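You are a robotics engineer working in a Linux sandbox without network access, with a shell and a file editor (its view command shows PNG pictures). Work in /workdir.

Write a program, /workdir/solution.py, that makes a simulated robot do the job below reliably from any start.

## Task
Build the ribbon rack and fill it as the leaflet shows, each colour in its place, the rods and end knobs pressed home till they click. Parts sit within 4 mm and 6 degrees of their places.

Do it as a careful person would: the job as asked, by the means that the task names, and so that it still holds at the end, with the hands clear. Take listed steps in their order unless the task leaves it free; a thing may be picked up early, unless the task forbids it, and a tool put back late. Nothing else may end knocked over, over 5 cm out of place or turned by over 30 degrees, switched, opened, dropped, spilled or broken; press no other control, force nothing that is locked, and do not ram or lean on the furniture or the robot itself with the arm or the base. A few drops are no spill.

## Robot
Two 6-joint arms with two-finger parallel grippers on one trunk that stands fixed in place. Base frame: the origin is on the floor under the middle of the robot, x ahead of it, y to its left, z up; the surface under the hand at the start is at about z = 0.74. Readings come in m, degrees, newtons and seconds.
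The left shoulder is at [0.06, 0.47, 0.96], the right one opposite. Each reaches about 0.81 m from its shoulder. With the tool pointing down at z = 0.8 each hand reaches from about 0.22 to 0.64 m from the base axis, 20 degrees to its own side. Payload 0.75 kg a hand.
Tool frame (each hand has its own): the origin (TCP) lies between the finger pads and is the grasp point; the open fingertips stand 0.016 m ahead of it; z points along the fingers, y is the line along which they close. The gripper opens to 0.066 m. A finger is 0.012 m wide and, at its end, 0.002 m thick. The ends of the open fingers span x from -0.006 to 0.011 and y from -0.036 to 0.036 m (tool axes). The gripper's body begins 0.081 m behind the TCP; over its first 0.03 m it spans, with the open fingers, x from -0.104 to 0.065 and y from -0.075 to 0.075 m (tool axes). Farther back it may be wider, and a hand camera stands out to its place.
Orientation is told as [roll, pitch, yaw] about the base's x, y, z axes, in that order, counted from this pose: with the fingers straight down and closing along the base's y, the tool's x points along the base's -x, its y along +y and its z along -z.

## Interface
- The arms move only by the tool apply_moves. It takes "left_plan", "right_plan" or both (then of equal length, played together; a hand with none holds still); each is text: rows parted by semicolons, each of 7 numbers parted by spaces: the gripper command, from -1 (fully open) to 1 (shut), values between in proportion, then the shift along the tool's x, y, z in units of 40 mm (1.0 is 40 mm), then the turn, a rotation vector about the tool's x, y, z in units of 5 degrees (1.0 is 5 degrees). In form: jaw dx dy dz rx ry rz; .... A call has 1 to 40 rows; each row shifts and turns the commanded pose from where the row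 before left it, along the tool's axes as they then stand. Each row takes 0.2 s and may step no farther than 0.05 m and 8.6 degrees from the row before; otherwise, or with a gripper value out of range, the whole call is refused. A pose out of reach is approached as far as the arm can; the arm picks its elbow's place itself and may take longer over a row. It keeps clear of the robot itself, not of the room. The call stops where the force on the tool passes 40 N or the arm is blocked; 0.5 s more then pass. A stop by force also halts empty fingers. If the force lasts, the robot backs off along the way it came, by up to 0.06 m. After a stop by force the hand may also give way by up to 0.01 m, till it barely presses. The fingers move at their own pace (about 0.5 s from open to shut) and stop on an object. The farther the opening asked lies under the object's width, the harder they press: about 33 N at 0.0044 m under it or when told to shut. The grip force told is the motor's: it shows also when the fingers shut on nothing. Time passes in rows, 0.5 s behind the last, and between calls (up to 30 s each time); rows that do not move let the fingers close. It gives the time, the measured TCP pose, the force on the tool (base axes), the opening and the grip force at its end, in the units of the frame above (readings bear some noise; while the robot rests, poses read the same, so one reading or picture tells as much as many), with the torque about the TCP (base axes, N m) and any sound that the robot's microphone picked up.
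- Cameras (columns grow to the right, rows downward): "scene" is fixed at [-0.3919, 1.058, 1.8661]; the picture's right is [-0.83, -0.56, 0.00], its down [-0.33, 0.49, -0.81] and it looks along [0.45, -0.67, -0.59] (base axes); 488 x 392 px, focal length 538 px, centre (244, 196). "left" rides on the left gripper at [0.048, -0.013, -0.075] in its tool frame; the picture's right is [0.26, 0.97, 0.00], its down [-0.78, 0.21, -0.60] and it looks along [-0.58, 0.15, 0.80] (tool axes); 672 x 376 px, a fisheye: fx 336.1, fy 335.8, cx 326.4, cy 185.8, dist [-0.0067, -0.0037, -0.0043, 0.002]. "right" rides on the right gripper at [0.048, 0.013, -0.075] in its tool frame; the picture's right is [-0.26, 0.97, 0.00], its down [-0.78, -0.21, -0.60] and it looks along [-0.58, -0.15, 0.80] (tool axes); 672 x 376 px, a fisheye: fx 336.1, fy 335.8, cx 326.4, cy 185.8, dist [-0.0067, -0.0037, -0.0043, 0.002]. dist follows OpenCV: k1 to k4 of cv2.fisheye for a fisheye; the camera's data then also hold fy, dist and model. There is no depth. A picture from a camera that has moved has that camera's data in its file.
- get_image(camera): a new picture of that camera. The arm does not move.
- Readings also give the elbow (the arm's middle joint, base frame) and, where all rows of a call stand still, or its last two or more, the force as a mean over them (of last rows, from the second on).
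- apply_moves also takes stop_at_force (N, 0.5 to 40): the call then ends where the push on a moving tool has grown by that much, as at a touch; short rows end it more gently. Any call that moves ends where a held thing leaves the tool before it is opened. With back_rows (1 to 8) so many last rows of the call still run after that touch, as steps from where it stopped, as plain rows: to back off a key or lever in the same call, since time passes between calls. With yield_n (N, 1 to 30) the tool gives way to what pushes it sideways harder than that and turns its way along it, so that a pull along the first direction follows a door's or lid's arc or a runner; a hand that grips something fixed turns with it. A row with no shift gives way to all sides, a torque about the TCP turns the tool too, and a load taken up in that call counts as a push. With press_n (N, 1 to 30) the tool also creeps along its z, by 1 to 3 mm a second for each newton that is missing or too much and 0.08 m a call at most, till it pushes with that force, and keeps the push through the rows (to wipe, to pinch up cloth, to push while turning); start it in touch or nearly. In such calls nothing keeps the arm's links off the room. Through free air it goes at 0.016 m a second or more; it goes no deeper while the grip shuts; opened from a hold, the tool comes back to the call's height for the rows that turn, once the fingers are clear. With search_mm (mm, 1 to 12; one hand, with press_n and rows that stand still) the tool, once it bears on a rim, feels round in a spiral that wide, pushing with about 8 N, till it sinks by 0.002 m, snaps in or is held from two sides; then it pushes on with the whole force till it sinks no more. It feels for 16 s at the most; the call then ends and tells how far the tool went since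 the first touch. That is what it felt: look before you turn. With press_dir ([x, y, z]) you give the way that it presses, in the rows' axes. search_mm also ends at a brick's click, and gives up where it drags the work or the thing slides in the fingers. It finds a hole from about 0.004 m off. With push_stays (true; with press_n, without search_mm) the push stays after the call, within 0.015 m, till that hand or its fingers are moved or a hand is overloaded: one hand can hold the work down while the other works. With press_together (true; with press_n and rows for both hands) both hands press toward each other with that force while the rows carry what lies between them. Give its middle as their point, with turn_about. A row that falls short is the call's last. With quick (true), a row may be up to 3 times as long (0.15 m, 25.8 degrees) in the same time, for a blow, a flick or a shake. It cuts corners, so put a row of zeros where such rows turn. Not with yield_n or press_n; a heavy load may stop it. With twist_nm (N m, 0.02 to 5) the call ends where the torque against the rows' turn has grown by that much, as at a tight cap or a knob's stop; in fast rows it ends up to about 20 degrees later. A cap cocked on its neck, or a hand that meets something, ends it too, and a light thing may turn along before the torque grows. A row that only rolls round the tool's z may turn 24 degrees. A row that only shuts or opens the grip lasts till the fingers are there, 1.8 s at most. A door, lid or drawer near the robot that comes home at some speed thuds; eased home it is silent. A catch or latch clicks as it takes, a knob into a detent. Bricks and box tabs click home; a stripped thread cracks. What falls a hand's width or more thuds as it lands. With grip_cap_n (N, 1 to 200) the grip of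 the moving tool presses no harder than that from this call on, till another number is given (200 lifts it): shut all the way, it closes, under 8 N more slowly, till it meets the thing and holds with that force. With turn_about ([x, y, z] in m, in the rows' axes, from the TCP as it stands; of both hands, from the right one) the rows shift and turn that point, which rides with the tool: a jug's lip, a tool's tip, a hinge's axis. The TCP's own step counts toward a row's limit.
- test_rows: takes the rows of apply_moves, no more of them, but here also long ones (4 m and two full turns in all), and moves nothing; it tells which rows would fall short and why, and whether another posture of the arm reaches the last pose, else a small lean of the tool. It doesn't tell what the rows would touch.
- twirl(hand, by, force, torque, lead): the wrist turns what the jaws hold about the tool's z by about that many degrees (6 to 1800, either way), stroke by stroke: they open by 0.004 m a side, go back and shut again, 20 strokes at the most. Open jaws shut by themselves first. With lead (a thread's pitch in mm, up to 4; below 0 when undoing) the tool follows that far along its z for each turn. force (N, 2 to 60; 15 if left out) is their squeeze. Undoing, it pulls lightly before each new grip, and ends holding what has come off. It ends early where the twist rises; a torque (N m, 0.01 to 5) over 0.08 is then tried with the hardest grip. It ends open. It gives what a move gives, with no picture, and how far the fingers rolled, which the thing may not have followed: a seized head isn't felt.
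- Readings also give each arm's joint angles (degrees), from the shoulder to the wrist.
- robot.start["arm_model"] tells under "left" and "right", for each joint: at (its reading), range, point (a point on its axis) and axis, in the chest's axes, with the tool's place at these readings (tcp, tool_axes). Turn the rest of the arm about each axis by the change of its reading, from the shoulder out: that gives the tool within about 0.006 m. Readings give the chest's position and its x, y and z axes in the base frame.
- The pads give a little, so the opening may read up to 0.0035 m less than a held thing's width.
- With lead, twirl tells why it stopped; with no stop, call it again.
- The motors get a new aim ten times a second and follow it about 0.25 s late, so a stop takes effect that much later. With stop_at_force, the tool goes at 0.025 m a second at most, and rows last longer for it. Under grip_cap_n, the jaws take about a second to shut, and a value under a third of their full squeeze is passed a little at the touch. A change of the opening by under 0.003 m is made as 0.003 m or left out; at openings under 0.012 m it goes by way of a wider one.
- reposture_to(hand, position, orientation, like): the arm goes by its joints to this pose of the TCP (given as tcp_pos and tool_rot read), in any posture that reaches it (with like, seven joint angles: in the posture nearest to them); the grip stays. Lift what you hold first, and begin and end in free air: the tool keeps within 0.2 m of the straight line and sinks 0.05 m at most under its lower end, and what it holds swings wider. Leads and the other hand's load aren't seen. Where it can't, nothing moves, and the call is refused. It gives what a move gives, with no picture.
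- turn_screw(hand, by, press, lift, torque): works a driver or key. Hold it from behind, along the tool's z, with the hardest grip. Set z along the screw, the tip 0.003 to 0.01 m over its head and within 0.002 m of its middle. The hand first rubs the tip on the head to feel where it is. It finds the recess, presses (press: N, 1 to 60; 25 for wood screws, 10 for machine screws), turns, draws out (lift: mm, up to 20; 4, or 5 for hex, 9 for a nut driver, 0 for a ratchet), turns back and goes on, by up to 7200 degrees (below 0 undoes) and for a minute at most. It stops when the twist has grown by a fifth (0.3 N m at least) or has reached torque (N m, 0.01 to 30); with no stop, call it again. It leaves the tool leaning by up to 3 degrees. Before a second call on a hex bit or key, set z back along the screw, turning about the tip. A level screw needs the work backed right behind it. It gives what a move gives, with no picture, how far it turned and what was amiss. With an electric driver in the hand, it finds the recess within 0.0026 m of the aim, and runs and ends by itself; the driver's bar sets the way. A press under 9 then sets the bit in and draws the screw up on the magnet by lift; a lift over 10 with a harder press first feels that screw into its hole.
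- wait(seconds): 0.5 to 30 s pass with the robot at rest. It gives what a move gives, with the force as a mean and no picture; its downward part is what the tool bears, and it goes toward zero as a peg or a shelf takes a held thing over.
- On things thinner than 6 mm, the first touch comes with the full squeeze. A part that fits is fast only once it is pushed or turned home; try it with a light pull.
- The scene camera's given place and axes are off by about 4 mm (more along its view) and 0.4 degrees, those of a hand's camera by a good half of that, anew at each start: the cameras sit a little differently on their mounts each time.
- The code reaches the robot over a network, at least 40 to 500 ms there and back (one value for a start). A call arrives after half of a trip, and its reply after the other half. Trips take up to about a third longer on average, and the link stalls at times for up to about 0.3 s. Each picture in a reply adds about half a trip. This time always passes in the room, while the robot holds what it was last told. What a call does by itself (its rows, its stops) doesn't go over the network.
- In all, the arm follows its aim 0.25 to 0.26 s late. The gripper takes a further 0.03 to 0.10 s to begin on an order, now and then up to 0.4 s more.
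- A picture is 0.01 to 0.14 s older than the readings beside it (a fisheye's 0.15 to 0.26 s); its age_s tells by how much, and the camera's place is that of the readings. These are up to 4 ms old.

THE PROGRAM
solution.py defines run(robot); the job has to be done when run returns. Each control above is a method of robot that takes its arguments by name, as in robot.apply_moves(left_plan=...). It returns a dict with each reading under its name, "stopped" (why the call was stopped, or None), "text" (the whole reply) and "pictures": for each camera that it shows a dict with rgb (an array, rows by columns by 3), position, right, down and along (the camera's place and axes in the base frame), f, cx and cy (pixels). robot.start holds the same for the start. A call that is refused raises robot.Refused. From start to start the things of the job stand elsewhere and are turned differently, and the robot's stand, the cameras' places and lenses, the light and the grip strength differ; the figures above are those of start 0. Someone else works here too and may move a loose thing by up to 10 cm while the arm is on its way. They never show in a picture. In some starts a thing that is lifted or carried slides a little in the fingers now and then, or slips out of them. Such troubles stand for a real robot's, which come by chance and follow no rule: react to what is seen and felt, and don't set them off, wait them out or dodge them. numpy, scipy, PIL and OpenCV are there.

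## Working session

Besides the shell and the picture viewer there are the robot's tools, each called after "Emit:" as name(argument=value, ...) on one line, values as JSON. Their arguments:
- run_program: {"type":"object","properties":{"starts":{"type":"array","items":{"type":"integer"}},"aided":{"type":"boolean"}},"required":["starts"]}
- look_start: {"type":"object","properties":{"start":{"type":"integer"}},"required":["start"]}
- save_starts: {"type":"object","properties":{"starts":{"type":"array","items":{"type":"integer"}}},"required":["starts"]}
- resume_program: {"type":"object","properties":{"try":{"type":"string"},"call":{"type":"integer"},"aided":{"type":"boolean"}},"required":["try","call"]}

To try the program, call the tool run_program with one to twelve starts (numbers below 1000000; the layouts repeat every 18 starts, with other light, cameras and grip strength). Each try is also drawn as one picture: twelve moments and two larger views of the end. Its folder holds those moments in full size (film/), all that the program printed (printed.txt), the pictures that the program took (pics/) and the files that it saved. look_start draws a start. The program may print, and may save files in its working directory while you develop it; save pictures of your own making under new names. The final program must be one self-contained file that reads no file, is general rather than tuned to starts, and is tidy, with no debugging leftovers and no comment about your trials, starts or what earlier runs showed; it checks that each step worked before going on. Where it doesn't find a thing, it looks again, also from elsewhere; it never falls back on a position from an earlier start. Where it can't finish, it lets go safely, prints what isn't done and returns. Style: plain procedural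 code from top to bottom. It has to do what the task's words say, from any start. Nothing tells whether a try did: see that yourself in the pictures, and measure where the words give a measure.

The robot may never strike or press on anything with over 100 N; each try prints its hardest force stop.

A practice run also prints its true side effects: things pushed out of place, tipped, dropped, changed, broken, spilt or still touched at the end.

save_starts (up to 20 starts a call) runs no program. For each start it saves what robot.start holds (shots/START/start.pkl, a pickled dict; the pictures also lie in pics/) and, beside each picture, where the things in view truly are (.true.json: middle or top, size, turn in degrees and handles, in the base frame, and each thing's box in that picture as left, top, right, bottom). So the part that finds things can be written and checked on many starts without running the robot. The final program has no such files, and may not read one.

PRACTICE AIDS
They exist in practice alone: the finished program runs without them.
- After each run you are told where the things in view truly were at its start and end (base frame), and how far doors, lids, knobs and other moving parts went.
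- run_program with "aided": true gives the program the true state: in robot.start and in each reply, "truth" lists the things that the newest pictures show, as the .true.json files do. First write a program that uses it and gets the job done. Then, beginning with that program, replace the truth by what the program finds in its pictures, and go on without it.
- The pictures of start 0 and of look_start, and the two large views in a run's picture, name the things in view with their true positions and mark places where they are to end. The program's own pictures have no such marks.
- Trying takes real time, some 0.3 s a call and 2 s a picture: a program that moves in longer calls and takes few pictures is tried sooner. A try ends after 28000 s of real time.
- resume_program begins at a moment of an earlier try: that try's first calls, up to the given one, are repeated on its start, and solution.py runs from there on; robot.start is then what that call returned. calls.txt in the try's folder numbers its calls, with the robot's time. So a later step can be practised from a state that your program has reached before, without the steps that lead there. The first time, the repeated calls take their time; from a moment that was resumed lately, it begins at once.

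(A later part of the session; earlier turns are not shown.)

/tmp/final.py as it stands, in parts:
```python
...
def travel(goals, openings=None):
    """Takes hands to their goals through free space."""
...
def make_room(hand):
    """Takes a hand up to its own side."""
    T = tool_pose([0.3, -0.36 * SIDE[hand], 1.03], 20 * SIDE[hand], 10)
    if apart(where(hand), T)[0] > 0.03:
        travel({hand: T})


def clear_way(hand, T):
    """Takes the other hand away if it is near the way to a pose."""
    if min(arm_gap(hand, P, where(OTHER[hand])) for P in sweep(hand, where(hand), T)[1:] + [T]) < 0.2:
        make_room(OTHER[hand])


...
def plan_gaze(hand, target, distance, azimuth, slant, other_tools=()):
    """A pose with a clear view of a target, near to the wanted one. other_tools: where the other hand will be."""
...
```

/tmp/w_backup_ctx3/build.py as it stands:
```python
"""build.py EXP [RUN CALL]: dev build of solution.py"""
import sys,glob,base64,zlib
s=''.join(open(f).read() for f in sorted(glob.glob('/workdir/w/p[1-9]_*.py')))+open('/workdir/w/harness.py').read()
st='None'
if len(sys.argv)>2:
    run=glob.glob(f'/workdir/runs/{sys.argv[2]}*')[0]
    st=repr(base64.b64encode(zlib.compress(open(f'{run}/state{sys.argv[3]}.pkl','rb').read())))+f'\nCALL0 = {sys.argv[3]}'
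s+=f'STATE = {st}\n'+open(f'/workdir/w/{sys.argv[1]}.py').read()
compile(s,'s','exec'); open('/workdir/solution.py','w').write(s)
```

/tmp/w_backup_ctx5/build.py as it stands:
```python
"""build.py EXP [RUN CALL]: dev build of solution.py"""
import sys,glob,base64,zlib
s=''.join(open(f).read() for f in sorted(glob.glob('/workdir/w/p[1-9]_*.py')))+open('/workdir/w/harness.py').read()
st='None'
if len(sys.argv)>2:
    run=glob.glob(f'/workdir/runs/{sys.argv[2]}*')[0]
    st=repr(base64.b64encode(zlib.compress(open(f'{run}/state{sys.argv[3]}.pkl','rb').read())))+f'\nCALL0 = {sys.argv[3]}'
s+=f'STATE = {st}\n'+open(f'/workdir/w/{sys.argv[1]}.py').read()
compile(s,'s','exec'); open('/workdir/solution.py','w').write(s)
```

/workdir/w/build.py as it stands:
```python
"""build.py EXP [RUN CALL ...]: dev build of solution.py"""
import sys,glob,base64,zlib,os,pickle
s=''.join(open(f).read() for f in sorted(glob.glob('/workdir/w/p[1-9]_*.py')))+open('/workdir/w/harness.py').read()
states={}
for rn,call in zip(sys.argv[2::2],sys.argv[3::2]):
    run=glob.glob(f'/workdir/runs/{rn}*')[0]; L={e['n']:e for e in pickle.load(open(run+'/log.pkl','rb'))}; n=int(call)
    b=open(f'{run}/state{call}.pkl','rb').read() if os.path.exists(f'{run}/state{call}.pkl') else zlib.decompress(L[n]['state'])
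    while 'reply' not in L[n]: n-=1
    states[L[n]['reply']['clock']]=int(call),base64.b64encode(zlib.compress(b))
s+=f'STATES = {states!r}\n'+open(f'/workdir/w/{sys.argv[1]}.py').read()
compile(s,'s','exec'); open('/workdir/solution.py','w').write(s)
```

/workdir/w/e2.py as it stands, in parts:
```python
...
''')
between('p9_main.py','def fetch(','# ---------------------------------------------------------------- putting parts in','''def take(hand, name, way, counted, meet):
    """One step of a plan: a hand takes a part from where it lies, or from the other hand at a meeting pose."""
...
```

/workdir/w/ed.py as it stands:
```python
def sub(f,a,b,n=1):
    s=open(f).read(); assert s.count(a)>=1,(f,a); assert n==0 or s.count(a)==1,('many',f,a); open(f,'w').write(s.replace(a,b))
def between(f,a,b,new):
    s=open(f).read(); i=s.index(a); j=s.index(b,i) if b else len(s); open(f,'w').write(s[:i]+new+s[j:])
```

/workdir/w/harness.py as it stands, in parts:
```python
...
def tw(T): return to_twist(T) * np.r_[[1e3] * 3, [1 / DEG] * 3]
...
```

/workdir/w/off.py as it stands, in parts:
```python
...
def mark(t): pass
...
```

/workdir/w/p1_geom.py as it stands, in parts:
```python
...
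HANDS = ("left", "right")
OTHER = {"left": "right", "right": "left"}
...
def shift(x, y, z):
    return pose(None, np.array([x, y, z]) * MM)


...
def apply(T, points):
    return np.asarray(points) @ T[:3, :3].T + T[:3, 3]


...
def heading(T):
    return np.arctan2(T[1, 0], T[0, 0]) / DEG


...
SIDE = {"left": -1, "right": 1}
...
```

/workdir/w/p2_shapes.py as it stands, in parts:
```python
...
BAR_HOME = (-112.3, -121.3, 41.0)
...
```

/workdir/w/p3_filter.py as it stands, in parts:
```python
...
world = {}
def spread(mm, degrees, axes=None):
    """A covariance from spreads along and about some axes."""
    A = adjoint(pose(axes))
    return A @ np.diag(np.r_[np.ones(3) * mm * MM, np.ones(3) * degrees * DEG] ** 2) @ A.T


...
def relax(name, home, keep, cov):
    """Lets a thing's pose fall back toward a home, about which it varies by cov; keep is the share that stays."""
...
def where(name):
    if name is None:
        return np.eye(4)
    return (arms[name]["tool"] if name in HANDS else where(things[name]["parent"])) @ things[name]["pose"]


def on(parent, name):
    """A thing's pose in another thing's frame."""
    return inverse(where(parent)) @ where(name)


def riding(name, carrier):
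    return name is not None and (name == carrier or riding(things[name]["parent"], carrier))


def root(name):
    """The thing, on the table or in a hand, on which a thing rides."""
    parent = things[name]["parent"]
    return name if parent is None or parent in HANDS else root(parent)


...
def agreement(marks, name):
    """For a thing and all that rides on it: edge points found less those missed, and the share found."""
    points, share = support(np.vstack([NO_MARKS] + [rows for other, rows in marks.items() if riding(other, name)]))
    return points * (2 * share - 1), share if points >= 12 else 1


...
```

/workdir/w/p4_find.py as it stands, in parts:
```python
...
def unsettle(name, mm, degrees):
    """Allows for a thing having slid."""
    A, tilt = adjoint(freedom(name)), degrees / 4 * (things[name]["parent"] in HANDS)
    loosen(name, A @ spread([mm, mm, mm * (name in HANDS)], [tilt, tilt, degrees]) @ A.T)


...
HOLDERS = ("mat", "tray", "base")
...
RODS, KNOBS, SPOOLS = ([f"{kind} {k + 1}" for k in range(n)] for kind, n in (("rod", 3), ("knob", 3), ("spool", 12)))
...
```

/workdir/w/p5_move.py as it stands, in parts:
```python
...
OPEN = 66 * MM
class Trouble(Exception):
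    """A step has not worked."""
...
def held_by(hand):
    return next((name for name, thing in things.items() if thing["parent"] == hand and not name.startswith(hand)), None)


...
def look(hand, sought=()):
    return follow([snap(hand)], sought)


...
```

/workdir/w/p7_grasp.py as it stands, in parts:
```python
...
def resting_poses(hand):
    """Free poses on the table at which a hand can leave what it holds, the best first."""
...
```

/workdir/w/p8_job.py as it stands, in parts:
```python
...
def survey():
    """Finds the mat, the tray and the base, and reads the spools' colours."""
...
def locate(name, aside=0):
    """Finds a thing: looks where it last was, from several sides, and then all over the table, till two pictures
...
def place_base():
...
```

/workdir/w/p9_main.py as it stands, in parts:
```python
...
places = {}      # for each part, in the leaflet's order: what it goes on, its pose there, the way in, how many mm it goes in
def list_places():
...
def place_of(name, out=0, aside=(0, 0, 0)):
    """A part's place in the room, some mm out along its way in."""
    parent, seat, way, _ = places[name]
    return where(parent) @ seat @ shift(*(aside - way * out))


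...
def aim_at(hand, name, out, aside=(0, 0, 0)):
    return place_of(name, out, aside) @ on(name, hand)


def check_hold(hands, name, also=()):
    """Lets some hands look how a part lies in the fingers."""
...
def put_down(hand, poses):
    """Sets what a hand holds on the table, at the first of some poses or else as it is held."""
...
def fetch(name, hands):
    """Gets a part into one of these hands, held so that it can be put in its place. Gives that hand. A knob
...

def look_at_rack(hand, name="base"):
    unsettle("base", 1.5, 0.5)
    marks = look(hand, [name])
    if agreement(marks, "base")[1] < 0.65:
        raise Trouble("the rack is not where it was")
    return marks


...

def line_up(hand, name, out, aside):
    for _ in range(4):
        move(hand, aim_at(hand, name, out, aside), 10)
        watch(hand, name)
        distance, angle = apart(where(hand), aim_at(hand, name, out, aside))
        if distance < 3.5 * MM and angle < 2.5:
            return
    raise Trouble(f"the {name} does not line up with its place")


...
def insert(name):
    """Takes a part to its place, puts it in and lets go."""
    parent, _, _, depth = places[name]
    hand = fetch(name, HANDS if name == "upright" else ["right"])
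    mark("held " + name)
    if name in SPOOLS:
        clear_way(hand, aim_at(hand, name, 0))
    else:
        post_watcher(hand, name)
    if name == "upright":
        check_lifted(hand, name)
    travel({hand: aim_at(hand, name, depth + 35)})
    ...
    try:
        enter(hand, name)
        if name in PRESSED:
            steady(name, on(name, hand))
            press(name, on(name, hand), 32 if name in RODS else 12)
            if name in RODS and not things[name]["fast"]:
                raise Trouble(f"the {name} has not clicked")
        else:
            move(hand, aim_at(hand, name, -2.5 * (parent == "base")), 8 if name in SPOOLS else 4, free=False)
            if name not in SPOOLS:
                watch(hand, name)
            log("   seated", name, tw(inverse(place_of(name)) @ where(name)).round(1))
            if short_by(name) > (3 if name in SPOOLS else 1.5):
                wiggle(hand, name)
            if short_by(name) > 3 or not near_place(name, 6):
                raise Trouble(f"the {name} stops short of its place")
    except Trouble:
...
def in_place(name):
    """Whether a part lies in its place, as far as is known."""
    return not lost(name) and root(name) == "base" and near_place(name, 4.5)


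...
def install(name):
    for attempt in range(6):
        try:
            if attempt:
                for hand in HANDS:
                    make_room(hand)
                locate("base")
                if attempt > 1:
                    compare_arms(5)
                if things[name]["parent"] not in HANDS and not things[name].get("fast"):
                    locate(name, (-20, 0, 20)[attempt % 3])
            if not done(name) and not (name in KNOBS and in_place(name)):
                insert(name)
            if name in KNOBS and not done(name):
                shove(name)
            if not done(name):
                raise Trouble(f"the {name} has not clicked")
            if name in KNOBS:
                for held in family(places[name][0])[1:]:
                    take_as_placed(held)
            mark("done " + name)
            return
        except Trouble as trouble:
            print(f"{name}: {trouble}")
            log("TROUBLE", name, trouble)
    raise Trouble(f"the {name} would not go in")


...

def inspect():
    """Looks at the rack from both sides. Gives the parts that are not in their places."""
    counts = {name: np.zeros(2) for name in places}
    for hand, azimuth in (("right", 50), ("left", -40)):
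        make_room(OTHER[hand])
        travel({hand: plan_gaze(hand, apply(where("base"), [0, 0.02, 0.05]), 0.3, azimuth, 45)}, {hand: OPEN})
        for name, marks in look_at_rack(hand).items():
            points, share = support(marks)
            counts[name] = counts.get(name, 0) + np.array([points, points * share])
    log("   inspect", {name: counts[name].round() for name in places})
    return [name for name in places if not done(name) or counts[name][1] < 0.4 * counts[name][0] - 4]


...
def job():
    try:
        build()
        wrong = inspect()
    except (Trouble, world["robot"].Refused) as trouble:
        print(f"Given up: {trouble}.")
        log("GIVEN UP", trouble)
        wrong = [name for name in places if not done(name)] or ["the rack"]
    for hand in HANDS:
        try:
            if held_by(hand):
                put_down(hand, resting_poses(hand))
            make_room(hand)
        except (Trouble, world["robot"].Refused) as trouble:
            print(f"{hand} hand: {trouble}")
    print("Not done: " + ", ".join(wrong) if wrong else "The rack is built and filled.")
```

```bash
cd /workdir/w; cat off.py; cat x11.py x12.py x17.py; cat harness.py; cat ed.py
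```

```text
import sys,pickle,time,os; os.environ['OPENBLAS_NUM_THREADS']='1'; sys.path.insert(0,'/workdir/w')
from mont import mont
import glob
exec(compile(''.join(open(f).read() for f in sorted(glob.glob('/workdir/w/p[1-9]_*.py'))),'core','exec'))
np.set_printoptions(precision=2,suppress=True,linewidth=170)
def overlay(view,sc=2,text=''):
    im=cv2.resize(np.clip(view['image'][:,:,::-1],0,255).astype(np.uint8),None,fx=sc,fy=sc,interpolation=cv2.INTER_CUBIC)
    for m in view['marks'].values():
        for u0,u1,k,g in m:
            cv2.circle(im,(int((u0+.5)*sc*8-4),int((u1+.5)*sc*8-4)),9,((0,255,0) if k!=1 else (255,255,0)) if g else ((0,0,255) if k!=1 else (255,0,255)),-1,cv2.LINE_AA,3)
    im=cv2.rotate(im,cv2.ROTATE_180); cv2.putText(im,text,(5,18),0,0.6,(0,255,255),1); return im
def sup(view): return ' '.join(f"{n.replace('finger','f').replace('spool ','s').replace(' ','')}:{c:.0f}/{s:.2f}" for n,m in view['marks'].items() for c,s in [support(m)])
class Geo:
    """collects edge residuals and solves for offsets of faces"""
    def __init__(s): s.rows=[]; s.cols={}
    def add(s,v,width=6):
        names=[n for n in v['marks'] if seen(v,n)]
        if not names: return
        e=visible_edges(v,names); eye=v['hand']+' eye'
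        off,sc=edge_candidates(v,e,names,np.full(len(e['kind']),float(width)))
        sl=edge_slopes(v,e,[on(eye,n) for n in names])[1][:,:3]*MM
        for i in range(len(sc)):
            n=names[e['thing'][i]]
            if 'finger' in n or sc[i,0]<0.3 or sc[i,1]>0.7*sc[i,0]: continue
            E=things[n]['shape']['edges']; p=e['local'][i]; d=np.linalg.norm(E[:,:3]-p,axis=1); k=d.argmin(); p=p/MM; kind=n.split()[0]; row={}
            def radial():
                if kind=='bar': c=np.array([0,np.sign(p[1])*50,p[2]])
                elif kind=='upright': c=min([np.array([x,p[1],z]) for x,z in ROD_HOLES],key=lambda c:np.linalg.norm(c-p))
                elif kind=='base': c=np.array([BAR_X,BAR_Y+np.sign(p[1]-BAR_Y)*BAR_LEGS,0])
                else: c=np.array([0,p[1],0])
                return c,unit(p-c),np.linalg.norm(p-c)
            if d[k]<1e-7: faces=[E[k,6:9],E[k,9:12]]
            else: faces=[None]
            for j,f in enumerate(faces):
                c,u,r=radial()
                if f is None or (j==1 and abs(abs(f@u)-1)<1e-4 and r<30 and (kind in('rod','knob','spool') or r<6)):
                    row[kind,'r',round(r,1)]=sl[i]@u
                    if kind in('upright','base'):
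                        for a in ((0,2) if kind=='upright' else (0,1)): row[kind,'hole%.0f,%.0f'%(c[0],c[1]),'xyz'[a]]=sl[i][a]
                else:
                    g=f*np.sign(f[abs(f).argmax()]); row[kind,str(g.round(1)+0),round(g@p,1)]=sl[i]@g
            s.rows.append((row,off[i,0]))
    def solve(s,only=None):
        keys=sorted({k for r,_ in s.rows for k in r},key=str); ix={k:i for i,k in enumerate(keys)}
        A=np.zeros((len(s.rows),len(keys))); b=np.array([o for _,o in s.rows])
        for i,(r,_) in enumerate(s.rows):
            for k,x in r.items(): A[i,ix[k]]=x
        x=np.zeros(len(keys))
        for c in (5,3,2,1,.6,.6):
            w=1/(1+((b-A@x)/c)**2)**2; H=A.T@(A*w[:,None])+np.eye(len(keys))*0.3; x=np.linalg.solve(H,A.T@(w*b))
        sd=np.sqrt(np.diag(np.linalg.inv(H))); last=None
        for k,d,e in zip(keys,x,sd):
            if e<0.6 and (not only or k[0] in only):
                if k[0]!=last: print('\n'+k[0],end=': '); last=k[0]
                print(k[1],k[2],'%+.2f'%d,end=' | ')
        print()
import zlib,types
def undump(b):
    T, A, W = pickle.loads(b)
    new = np.concatenate([np.r_[things[n]['at']] for n in T] + [np.r_[arms[h]['at']] for h in A]); old = np.concatenate([np.r_[t.pop('at')] for t in list(T.values()) + list(A.values())])
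    C = np.zeros_like(world['cov']); C[np.ix_(new, new)] = W['cov'][np.ix_(old, old)]; W['cov'] = C
    for n, t in T.items():
        c = t.pop('colour'); things[n].update(t)
        if c and things[n]['shape']: things[n]['shape']['colour'] = c
    for h in A: arms[h].update(A[h])
    world.update(W)
def log(*a): print(*a)
def mark(t): pass
def state(rn,n):
    run=glob.glob(f'/workdir/runs/{rn}*')[0]
    start_filter(pickle.load(open('/workdir/shots/7/start.pkl','rb'))); add_parts(); undump(open(f'{run}/state{n}.pkl','rb').read()); list_places()
_logs={}
def runlog(rn):
    run=glob.glob(f'/workdir/runs/{rn}*')[0]
    if run not in _logs: _logs[run]={e['n']:e for e in pickle.load(open(run+'/log.pkl','rb'))}
    return run,_logs[run]
def load(rn,n):
    "the filter as it was at picture n of a run, and the view"
    run,L=runlog(rn); e=L[n]
    start_filter(pickle.load(open('/workdir/shots/7/start.pkl','rb'))); add_parts(); undump(zlib.decompress(e['state']))
    p=dict(e['picture']); p['rgb']=cv2.imread(f'{run}/v{n:04d}.png')[:,:,::-1]
    return make_view(e['hand'],p)
def tw(T): return to_twist(T) * np.r_[[1e3] * 3, [1 / DEG] * 3]
def nextview(rn,n):
    "a later picture of a run, on the filter as it is"
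    run,L=runlog(rn); e=L[n]; T,A,W=pickle.loads(zlib.decompress(e['state']))
    for h in HANDS: note_pose(h,A[h]['read']); note_gap(h,A[h]['gap'])
    p=dict(e['picture']); p['rgb']=cv2.imread(f'{run}/v{n:04d}.png')[:,:,::-1]
    return make_view(e['hand'],p)
def main():
    list_places()
    for name in list(places):
        if not in_place(name): install(name)
        else: things[name]["fast"] = True
    for hand in HANDS: make_room(hand)
def main():
    survey(); list_places(); mark("surveyed")
    log("found", {n: tw(where(n)).round() for n in ("base", "bar", "mat", "tray")}, [things[n]["shape"]["colour"] for n in SPOOLS])
    place_base(); mark("based")
    log("base", tw(where("base")).round(), rack_ease(where("base")))
    print("base", tw(where("base")).round(), "bar", tw(where("bar")).round())
def main():
    r = world["robot"]
    r.wait(seconds=4); r.get_image(camera="scene")
    print(r.apply_moves(left_plan="1 0 0 0 0 0 0")["text"][-60:])
    for k in range(7): print(r.get_image(camera="scene")["text"][-60:])


# ---------------------------------------------------------------- dev harness
import pickle, time, traceback, base64, zlib
np.set_printoptions(precision=2, suppress=True, linewidth=200)
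LOG, TXT = [], open('log.txt', 'w')
def log(*a): print(*a, file=TXT, flush=True)
def tw(T): return to_twist(T) * np.r_[[1e3] * 3, [1 / DEG] * 3]
def wtw(A, B):
    "B relative to A, in room axes"
    return np.r_[(B[:3, 3] - A[:3, 3]) * 1e3, rotation_vector(B[:3, :3] @ A[:3, :3].T) / DEG]
def sup(view): return ' '.join(f"{n.replace('finger','f').replace('spool ','s').replace(' ','').replace('left','').replace('right','')}:{c:.0f}/{s:.2f}" for n,m in view['marks'].items() for c,s in [support(m)] if 'finger' not in n or s<0.85)
def dump():
    return pickle.dumps(({n: {k: v for k, v in t.items() if k != 'shape'} | {'colour': t['shape'] and t['shape']['colour']} for n, t in things.items()}, arms, {k: v for k, v in world.items() if k not in ('robot', 'reply')}))
def undump(b):
    T, A, W = pickle.loads(b)
    new = np.concatenate([np.r_[things[n]['at']] for n in T] + [np.r_[arms[h]['at']] for h in A]); old = np.concatenate([np.r_[t.pop('at')] for t in list(T.values()) + list(A.values())])
    C = np.zeros_like(world['cov']); C[np.ix_(new, new)] = W['cov'][np.ix_(old, old)]; W['cov'] = C
    for n, t in T.items():
        c = t.pop('colour'); things[n].update(t)
        if c: things[n]['shape']['colour'] = c
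    for h in A: arms[h].update(A[h])
    world.update(W)
class Rec:
    def __init__(s, robot): s.robot = robot; s.start = robot.start; s.Refused = robot.Refused; s.n = CALL0; s.p = 0
    def __getattr__(s, name):
        def f(**kw):
            r = getattr(s.robot, name)(**kw); s.n += 1
            if name == 'get_image':
                p = dict(r['pictures'][kw['camera']]); cv2.imwrite(f'v{s.n:04d}.png', p.pop('rgb')[:, :, ::-1])
                LOG.append(dict(n=s.n, name=name, hand=kw['camera'], picture=p, truth=r.get('truth')))
            else:
                LOG.append(dict(n=s.n, name=name, kw=kw, reply={k: v for k, v in r.items() if k != 'pictures'}, aim={h: arms[h]['aim'] for h in HANDS}, ways={h: arms[h]['ways'] for h in HANDS}))
                snd = [l for l in r['text'].split('\n') if 'sound' in l.lower() or 'hear' in l.lower()]
                snd += [l for l in r['text'].split('\n') if 'out of reach' in l]
                if snd or r['stopped']: log('  #%d' % s.n, 'STOP' if r['stopped'] else '', r['stopped'] or '', *snd)
            return r
        return f
CALL0 = 0
_make_view, _follow, _drive, _try_poses = make_view, follow, drive, try_poses
def make_view(hand, picture):
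    v = _make_view(hand, picture); v['log'] = LOG[-1]; v['log']['state'] = zlib.compress(dump(), 1) if KEEP else None; return v
KEEP = True
def follow(views, names):
    r = _follow(views, names)
    for view in views: view['log']['marks'] = view['marks']; view['log']['names'] = list(names); log('  #%d' % view['log']['n'], view['hand'][0], 'see', sup(view))
    return r
def try_poses(views, name, candidates, cov):
    r = _try_poses(views, name, candidates, cov); view = views[0]; view['log']['marks'] = view['marks']; log('  #%d' % view['log']['n'], view['hand'][0], 'see try', name, len(candidates), tw(where(name)).round(), 'all %d/%.2f' % support(r.get(name, NO_MARKS)), sup(view)); return r
def drive(paths, *a, **k):
    _drive(paths, *a, **k); r = world['reply']
    for h, p in paths.items():
        log('  #%d' % world['robot'].n, h[0], 't%.0f' % r['clock'], 'n%d' % len(p), 'at', (where(h)[:3, 3] * 1e3).round(0), 'err', wtw(p[-1], where(h)).round(1) if p else '', 'F', r[h + '_wrist_force'], 'gap %.1f' % (r[h + '_finger_gap'] * 1e3), 'g', r[h + '_grip_force'])
def mark(tag):
    n = world['robot'].n; log('==', tag, 'call', n); open(f'state{n}.pkl', 'wb').write(dump())
def run(robot):
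    t = time.time(); robot = Rec(robot)
    try:
        start_arms(robot); add_parts()
        if STATES:
            robot.n, STATE = STATES[min(STATES, key=lambda c: abs(c - robot.start['clock']))]
            undump(zlib.decompress(base64.b64decode(STATE))); take_reply(robot.start)
        main()
    except Exception:
        log(traceback.format_exc()); print(traceback.format_exc()[-600:])
    finally:
        mark('end'); pickle.dump(LOG, open('log.pkl', 'wb')); print('calls', robot.n, 'real %.0f' % (time.time() - t))
def sub(f,a,b,n=1):
    s=open(f).read(); assert s.count(a)>=1,(f,a); assert n==0 or s.count(a)==1,('many',f,a); open(f,'w').write(s.replace(a,b))
def between(f,a,b,new):
    s=open(f).read(); i=s.index(a); j=s.index(b,i) if b else len(s); open(f,'w').write(s[:i]+new+s[j:])
```

```bash
cd /workdir/w; mkdir -p /workdir/bak/ctx16; cp p*.py /workdir/bak/ctx16/; cat > /tmp/e.py <<'EOF'
from ed import *
f='p9_main.py'
between(f,'def look_at_rack(','def line_up(','''def site_of(name):
    """The thing on the table on which a part's place lies."""
    return root(places[name][0])


def look_again(hand, name="base"):
    """Looks at a thing, and makes sure that what it rides on is still there."""
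    unsettle(root(name), 1.5, 0.5)
    marks = look(hand, [name])
    if agreement(marks, root(name))[1] < 0.65:
        raise Trouble(f"the {root(name)} is not where it was")
    return marks


def post_watcher(hand, name):
    """Brings the other hand to where it sees a held part's place from the side."""
    parent, seat, _, depth = places[name]
    other, tools = OTHER[hand], [aim_at(hand, name, out) for out in (0, depth + 35, depth + 70)]
    spot, distance, azimuth = place_of(name)[:3, 3], 0.2, 0
    if parent in HOLDERS:
        spot, distance, azimuth = apply(where(parent), seat[:3, 3] * [1, 1, 0]), 0.25, 75 * SIDE[other]
    T = plan_gaze(other, spot, distance, heading(where(site_of(name))) + azimuth, 55, tools)
    clear_way(other, T)
    travel({other: T}, {other: OPEN})
    look_again(other, site_of(name))


def watch(hand, name):
    """Looks at a held part and at its place; both hands do, unless it is a spool."""
    parent, site = places[name][0], site_of(name)
    unsettle(site, 1, 0.3)
    if riding("upright", "base"):
        relax("upright", places["upright"][1], 0.75, spread([0.3, 0.3, 0.2], [0.8, 0.1, 0.25]))
    if parent in RODS:
        relax(parent, places[parent][1], 0.75, spread([0.15, 0.3, 0.15], [0.6, 0, 0.6]))
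    if agreement(check_hold([hand] if name in SPOOLS else [OTHER[hand], hand], name, [site]), site)[1] < 0.65:
        raise Trouble(f"the {site} is not where it was")


''')
sub(f,'look_at_rack(','look_again(',0)
sub(f,'''fetch(name, HANDS if name == "upright" else ["right"])''','''fetch(name, HANDS if name == "upright" or parent == "mat" else ["right"])''')
sub(f,'''-2.5 * (parent == "base")''','''-2.5 * (parent in HOLDERS)''')
sub(f,'''root(name) == "base" and near_place''','''root(name) == site_of(name) and near_place''')
sub(f,'''                locate("base")
                if attempt > 1:''','''                locate(site_of(name))
                if attempt > 1:''')
sub(f,'''def inspect():''','''def free_hands():
    """Lets both hands put down what they hold and go up to their own sides."""
    for hand in HANDS:
        try:
            if held_by(hand):
                put_down(hand, resting_poses(hand))
            make_room(hand)
        except (Trouble, world["robot"].Refused) as trouble:
            print(f"{hand} hand: {trouble}")


def secure_bar():
    """A bar that stands near the table's edge could topple off it, so it goes into its cradle till its turn comes."""
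    B, place = where("bar"), places["bar"]
    if B[2, 2] < 0.9 or B[0, 3] > world["middle"][0] - 0.12:
        return
    places["bar"] = "mat", shift(*BAR_HOME), *place[2:]
    try:
        install("bar")
    except Trouble as trouble:
        print(f"bar: {trouble}")
    finally:
        places["bar"] = place
    free_hands()


def inspect():''')
sub(f,'''    mark("based")
    for name in places:''','''    mark("based")
    secure_bar()
    mark("secured")
    for name in places:''')
between(f,'''    for hand in HANDS:
        try:
            if held_by(hand):
                put_down(hand, resting_poses(hand))
            make_room(hand)
        except (Trouble, world["robot"].Refused) as trouble:
            print(f"{hand} hand: {trouble}")
    print("Not done''','''    print("Not done''','''    free_hands()
''')
EOF
PYTHONPATH=. python3 /tmp/e.py; tail -60 p9_main.py; cat full.py
cat > x18.py <<'EOF'
def main():
    survey(); list_places(); mark("surveyed")
    place_base(); mark("based")
    print("bar before", tw(on("mat", "bar")).round(1))
    secure_bar(); mark("secured")
    print("bar after", tw(on("mat", "bar")).round(1))
EOF
python3 build.py x18
```

```text
        except (Trouble, world["robot"].Refused) as trouble:
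            print(f"{hand} hand: {trouble}")


def secure_bar():
    """A bar that stands near the table's edge could topple off it, so it goes into its cradle till its turn comes."""
    B, place = where("bar"), places["bar"]
    if B[2, 2] < 0.9 or B[0, 3] > world["middle"][0] - 0.12:
        return
    places["bar"] = "mat", shift(*BAR_HOME), *place[2:]
    try:
        install("bar")
    except Trouble as trouble:
        print(f"bar: {trouble}")
    finally:
        places["bar"] = place
    free_hands()


def inspect():
    """Looks at the rack from both sides. Gives the parts that are not in their places."""
    counts = {name: np.zeros(2) for name in places}
    for hand, azimuth in (("right", 50), ("left", -40)):
        make_room(OTHER[hand])
        travel({hand: plan_gaze(hand, apply(where("base"), [0, 0.02, 0.05]), 0.3, azimuth, 45)}, {hand: OPEN})
        for name, marks in look_again(hand).items():
            points, share = support(marks)
            counts[name] = counts.get(name, 0) + np.array([points, points * share])
    log("   inspect", {name: counts[name].round() for name in places})
    return [name for name in places if not done(name) or counts[name][1] < 0.4 * counts[name][0] - 4]


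def build():
    survey()
    list_places()
    mark("surveyed")
    place_base()
    mark("based")
    secure_bar()
    mark("secured")
    for name in places:
        install(name)


def run(robot):
    start_arms(robot)
    add_parts()
    job()


def job():
    try:
        build()
        wrong = inspect()
    except (Trouble, world["robot"].Refused) as trouble:
        print(f"Given up: {trouble}.")
        log("GIVEN UP", trouble)
        wrong = [name for name in places if not done(name)] or ["the rack"]
    free_hands()
    print("Not done: " + ", ".join(wrong) if wrong else "The rack is built and filled.")
def main():
    job()
```

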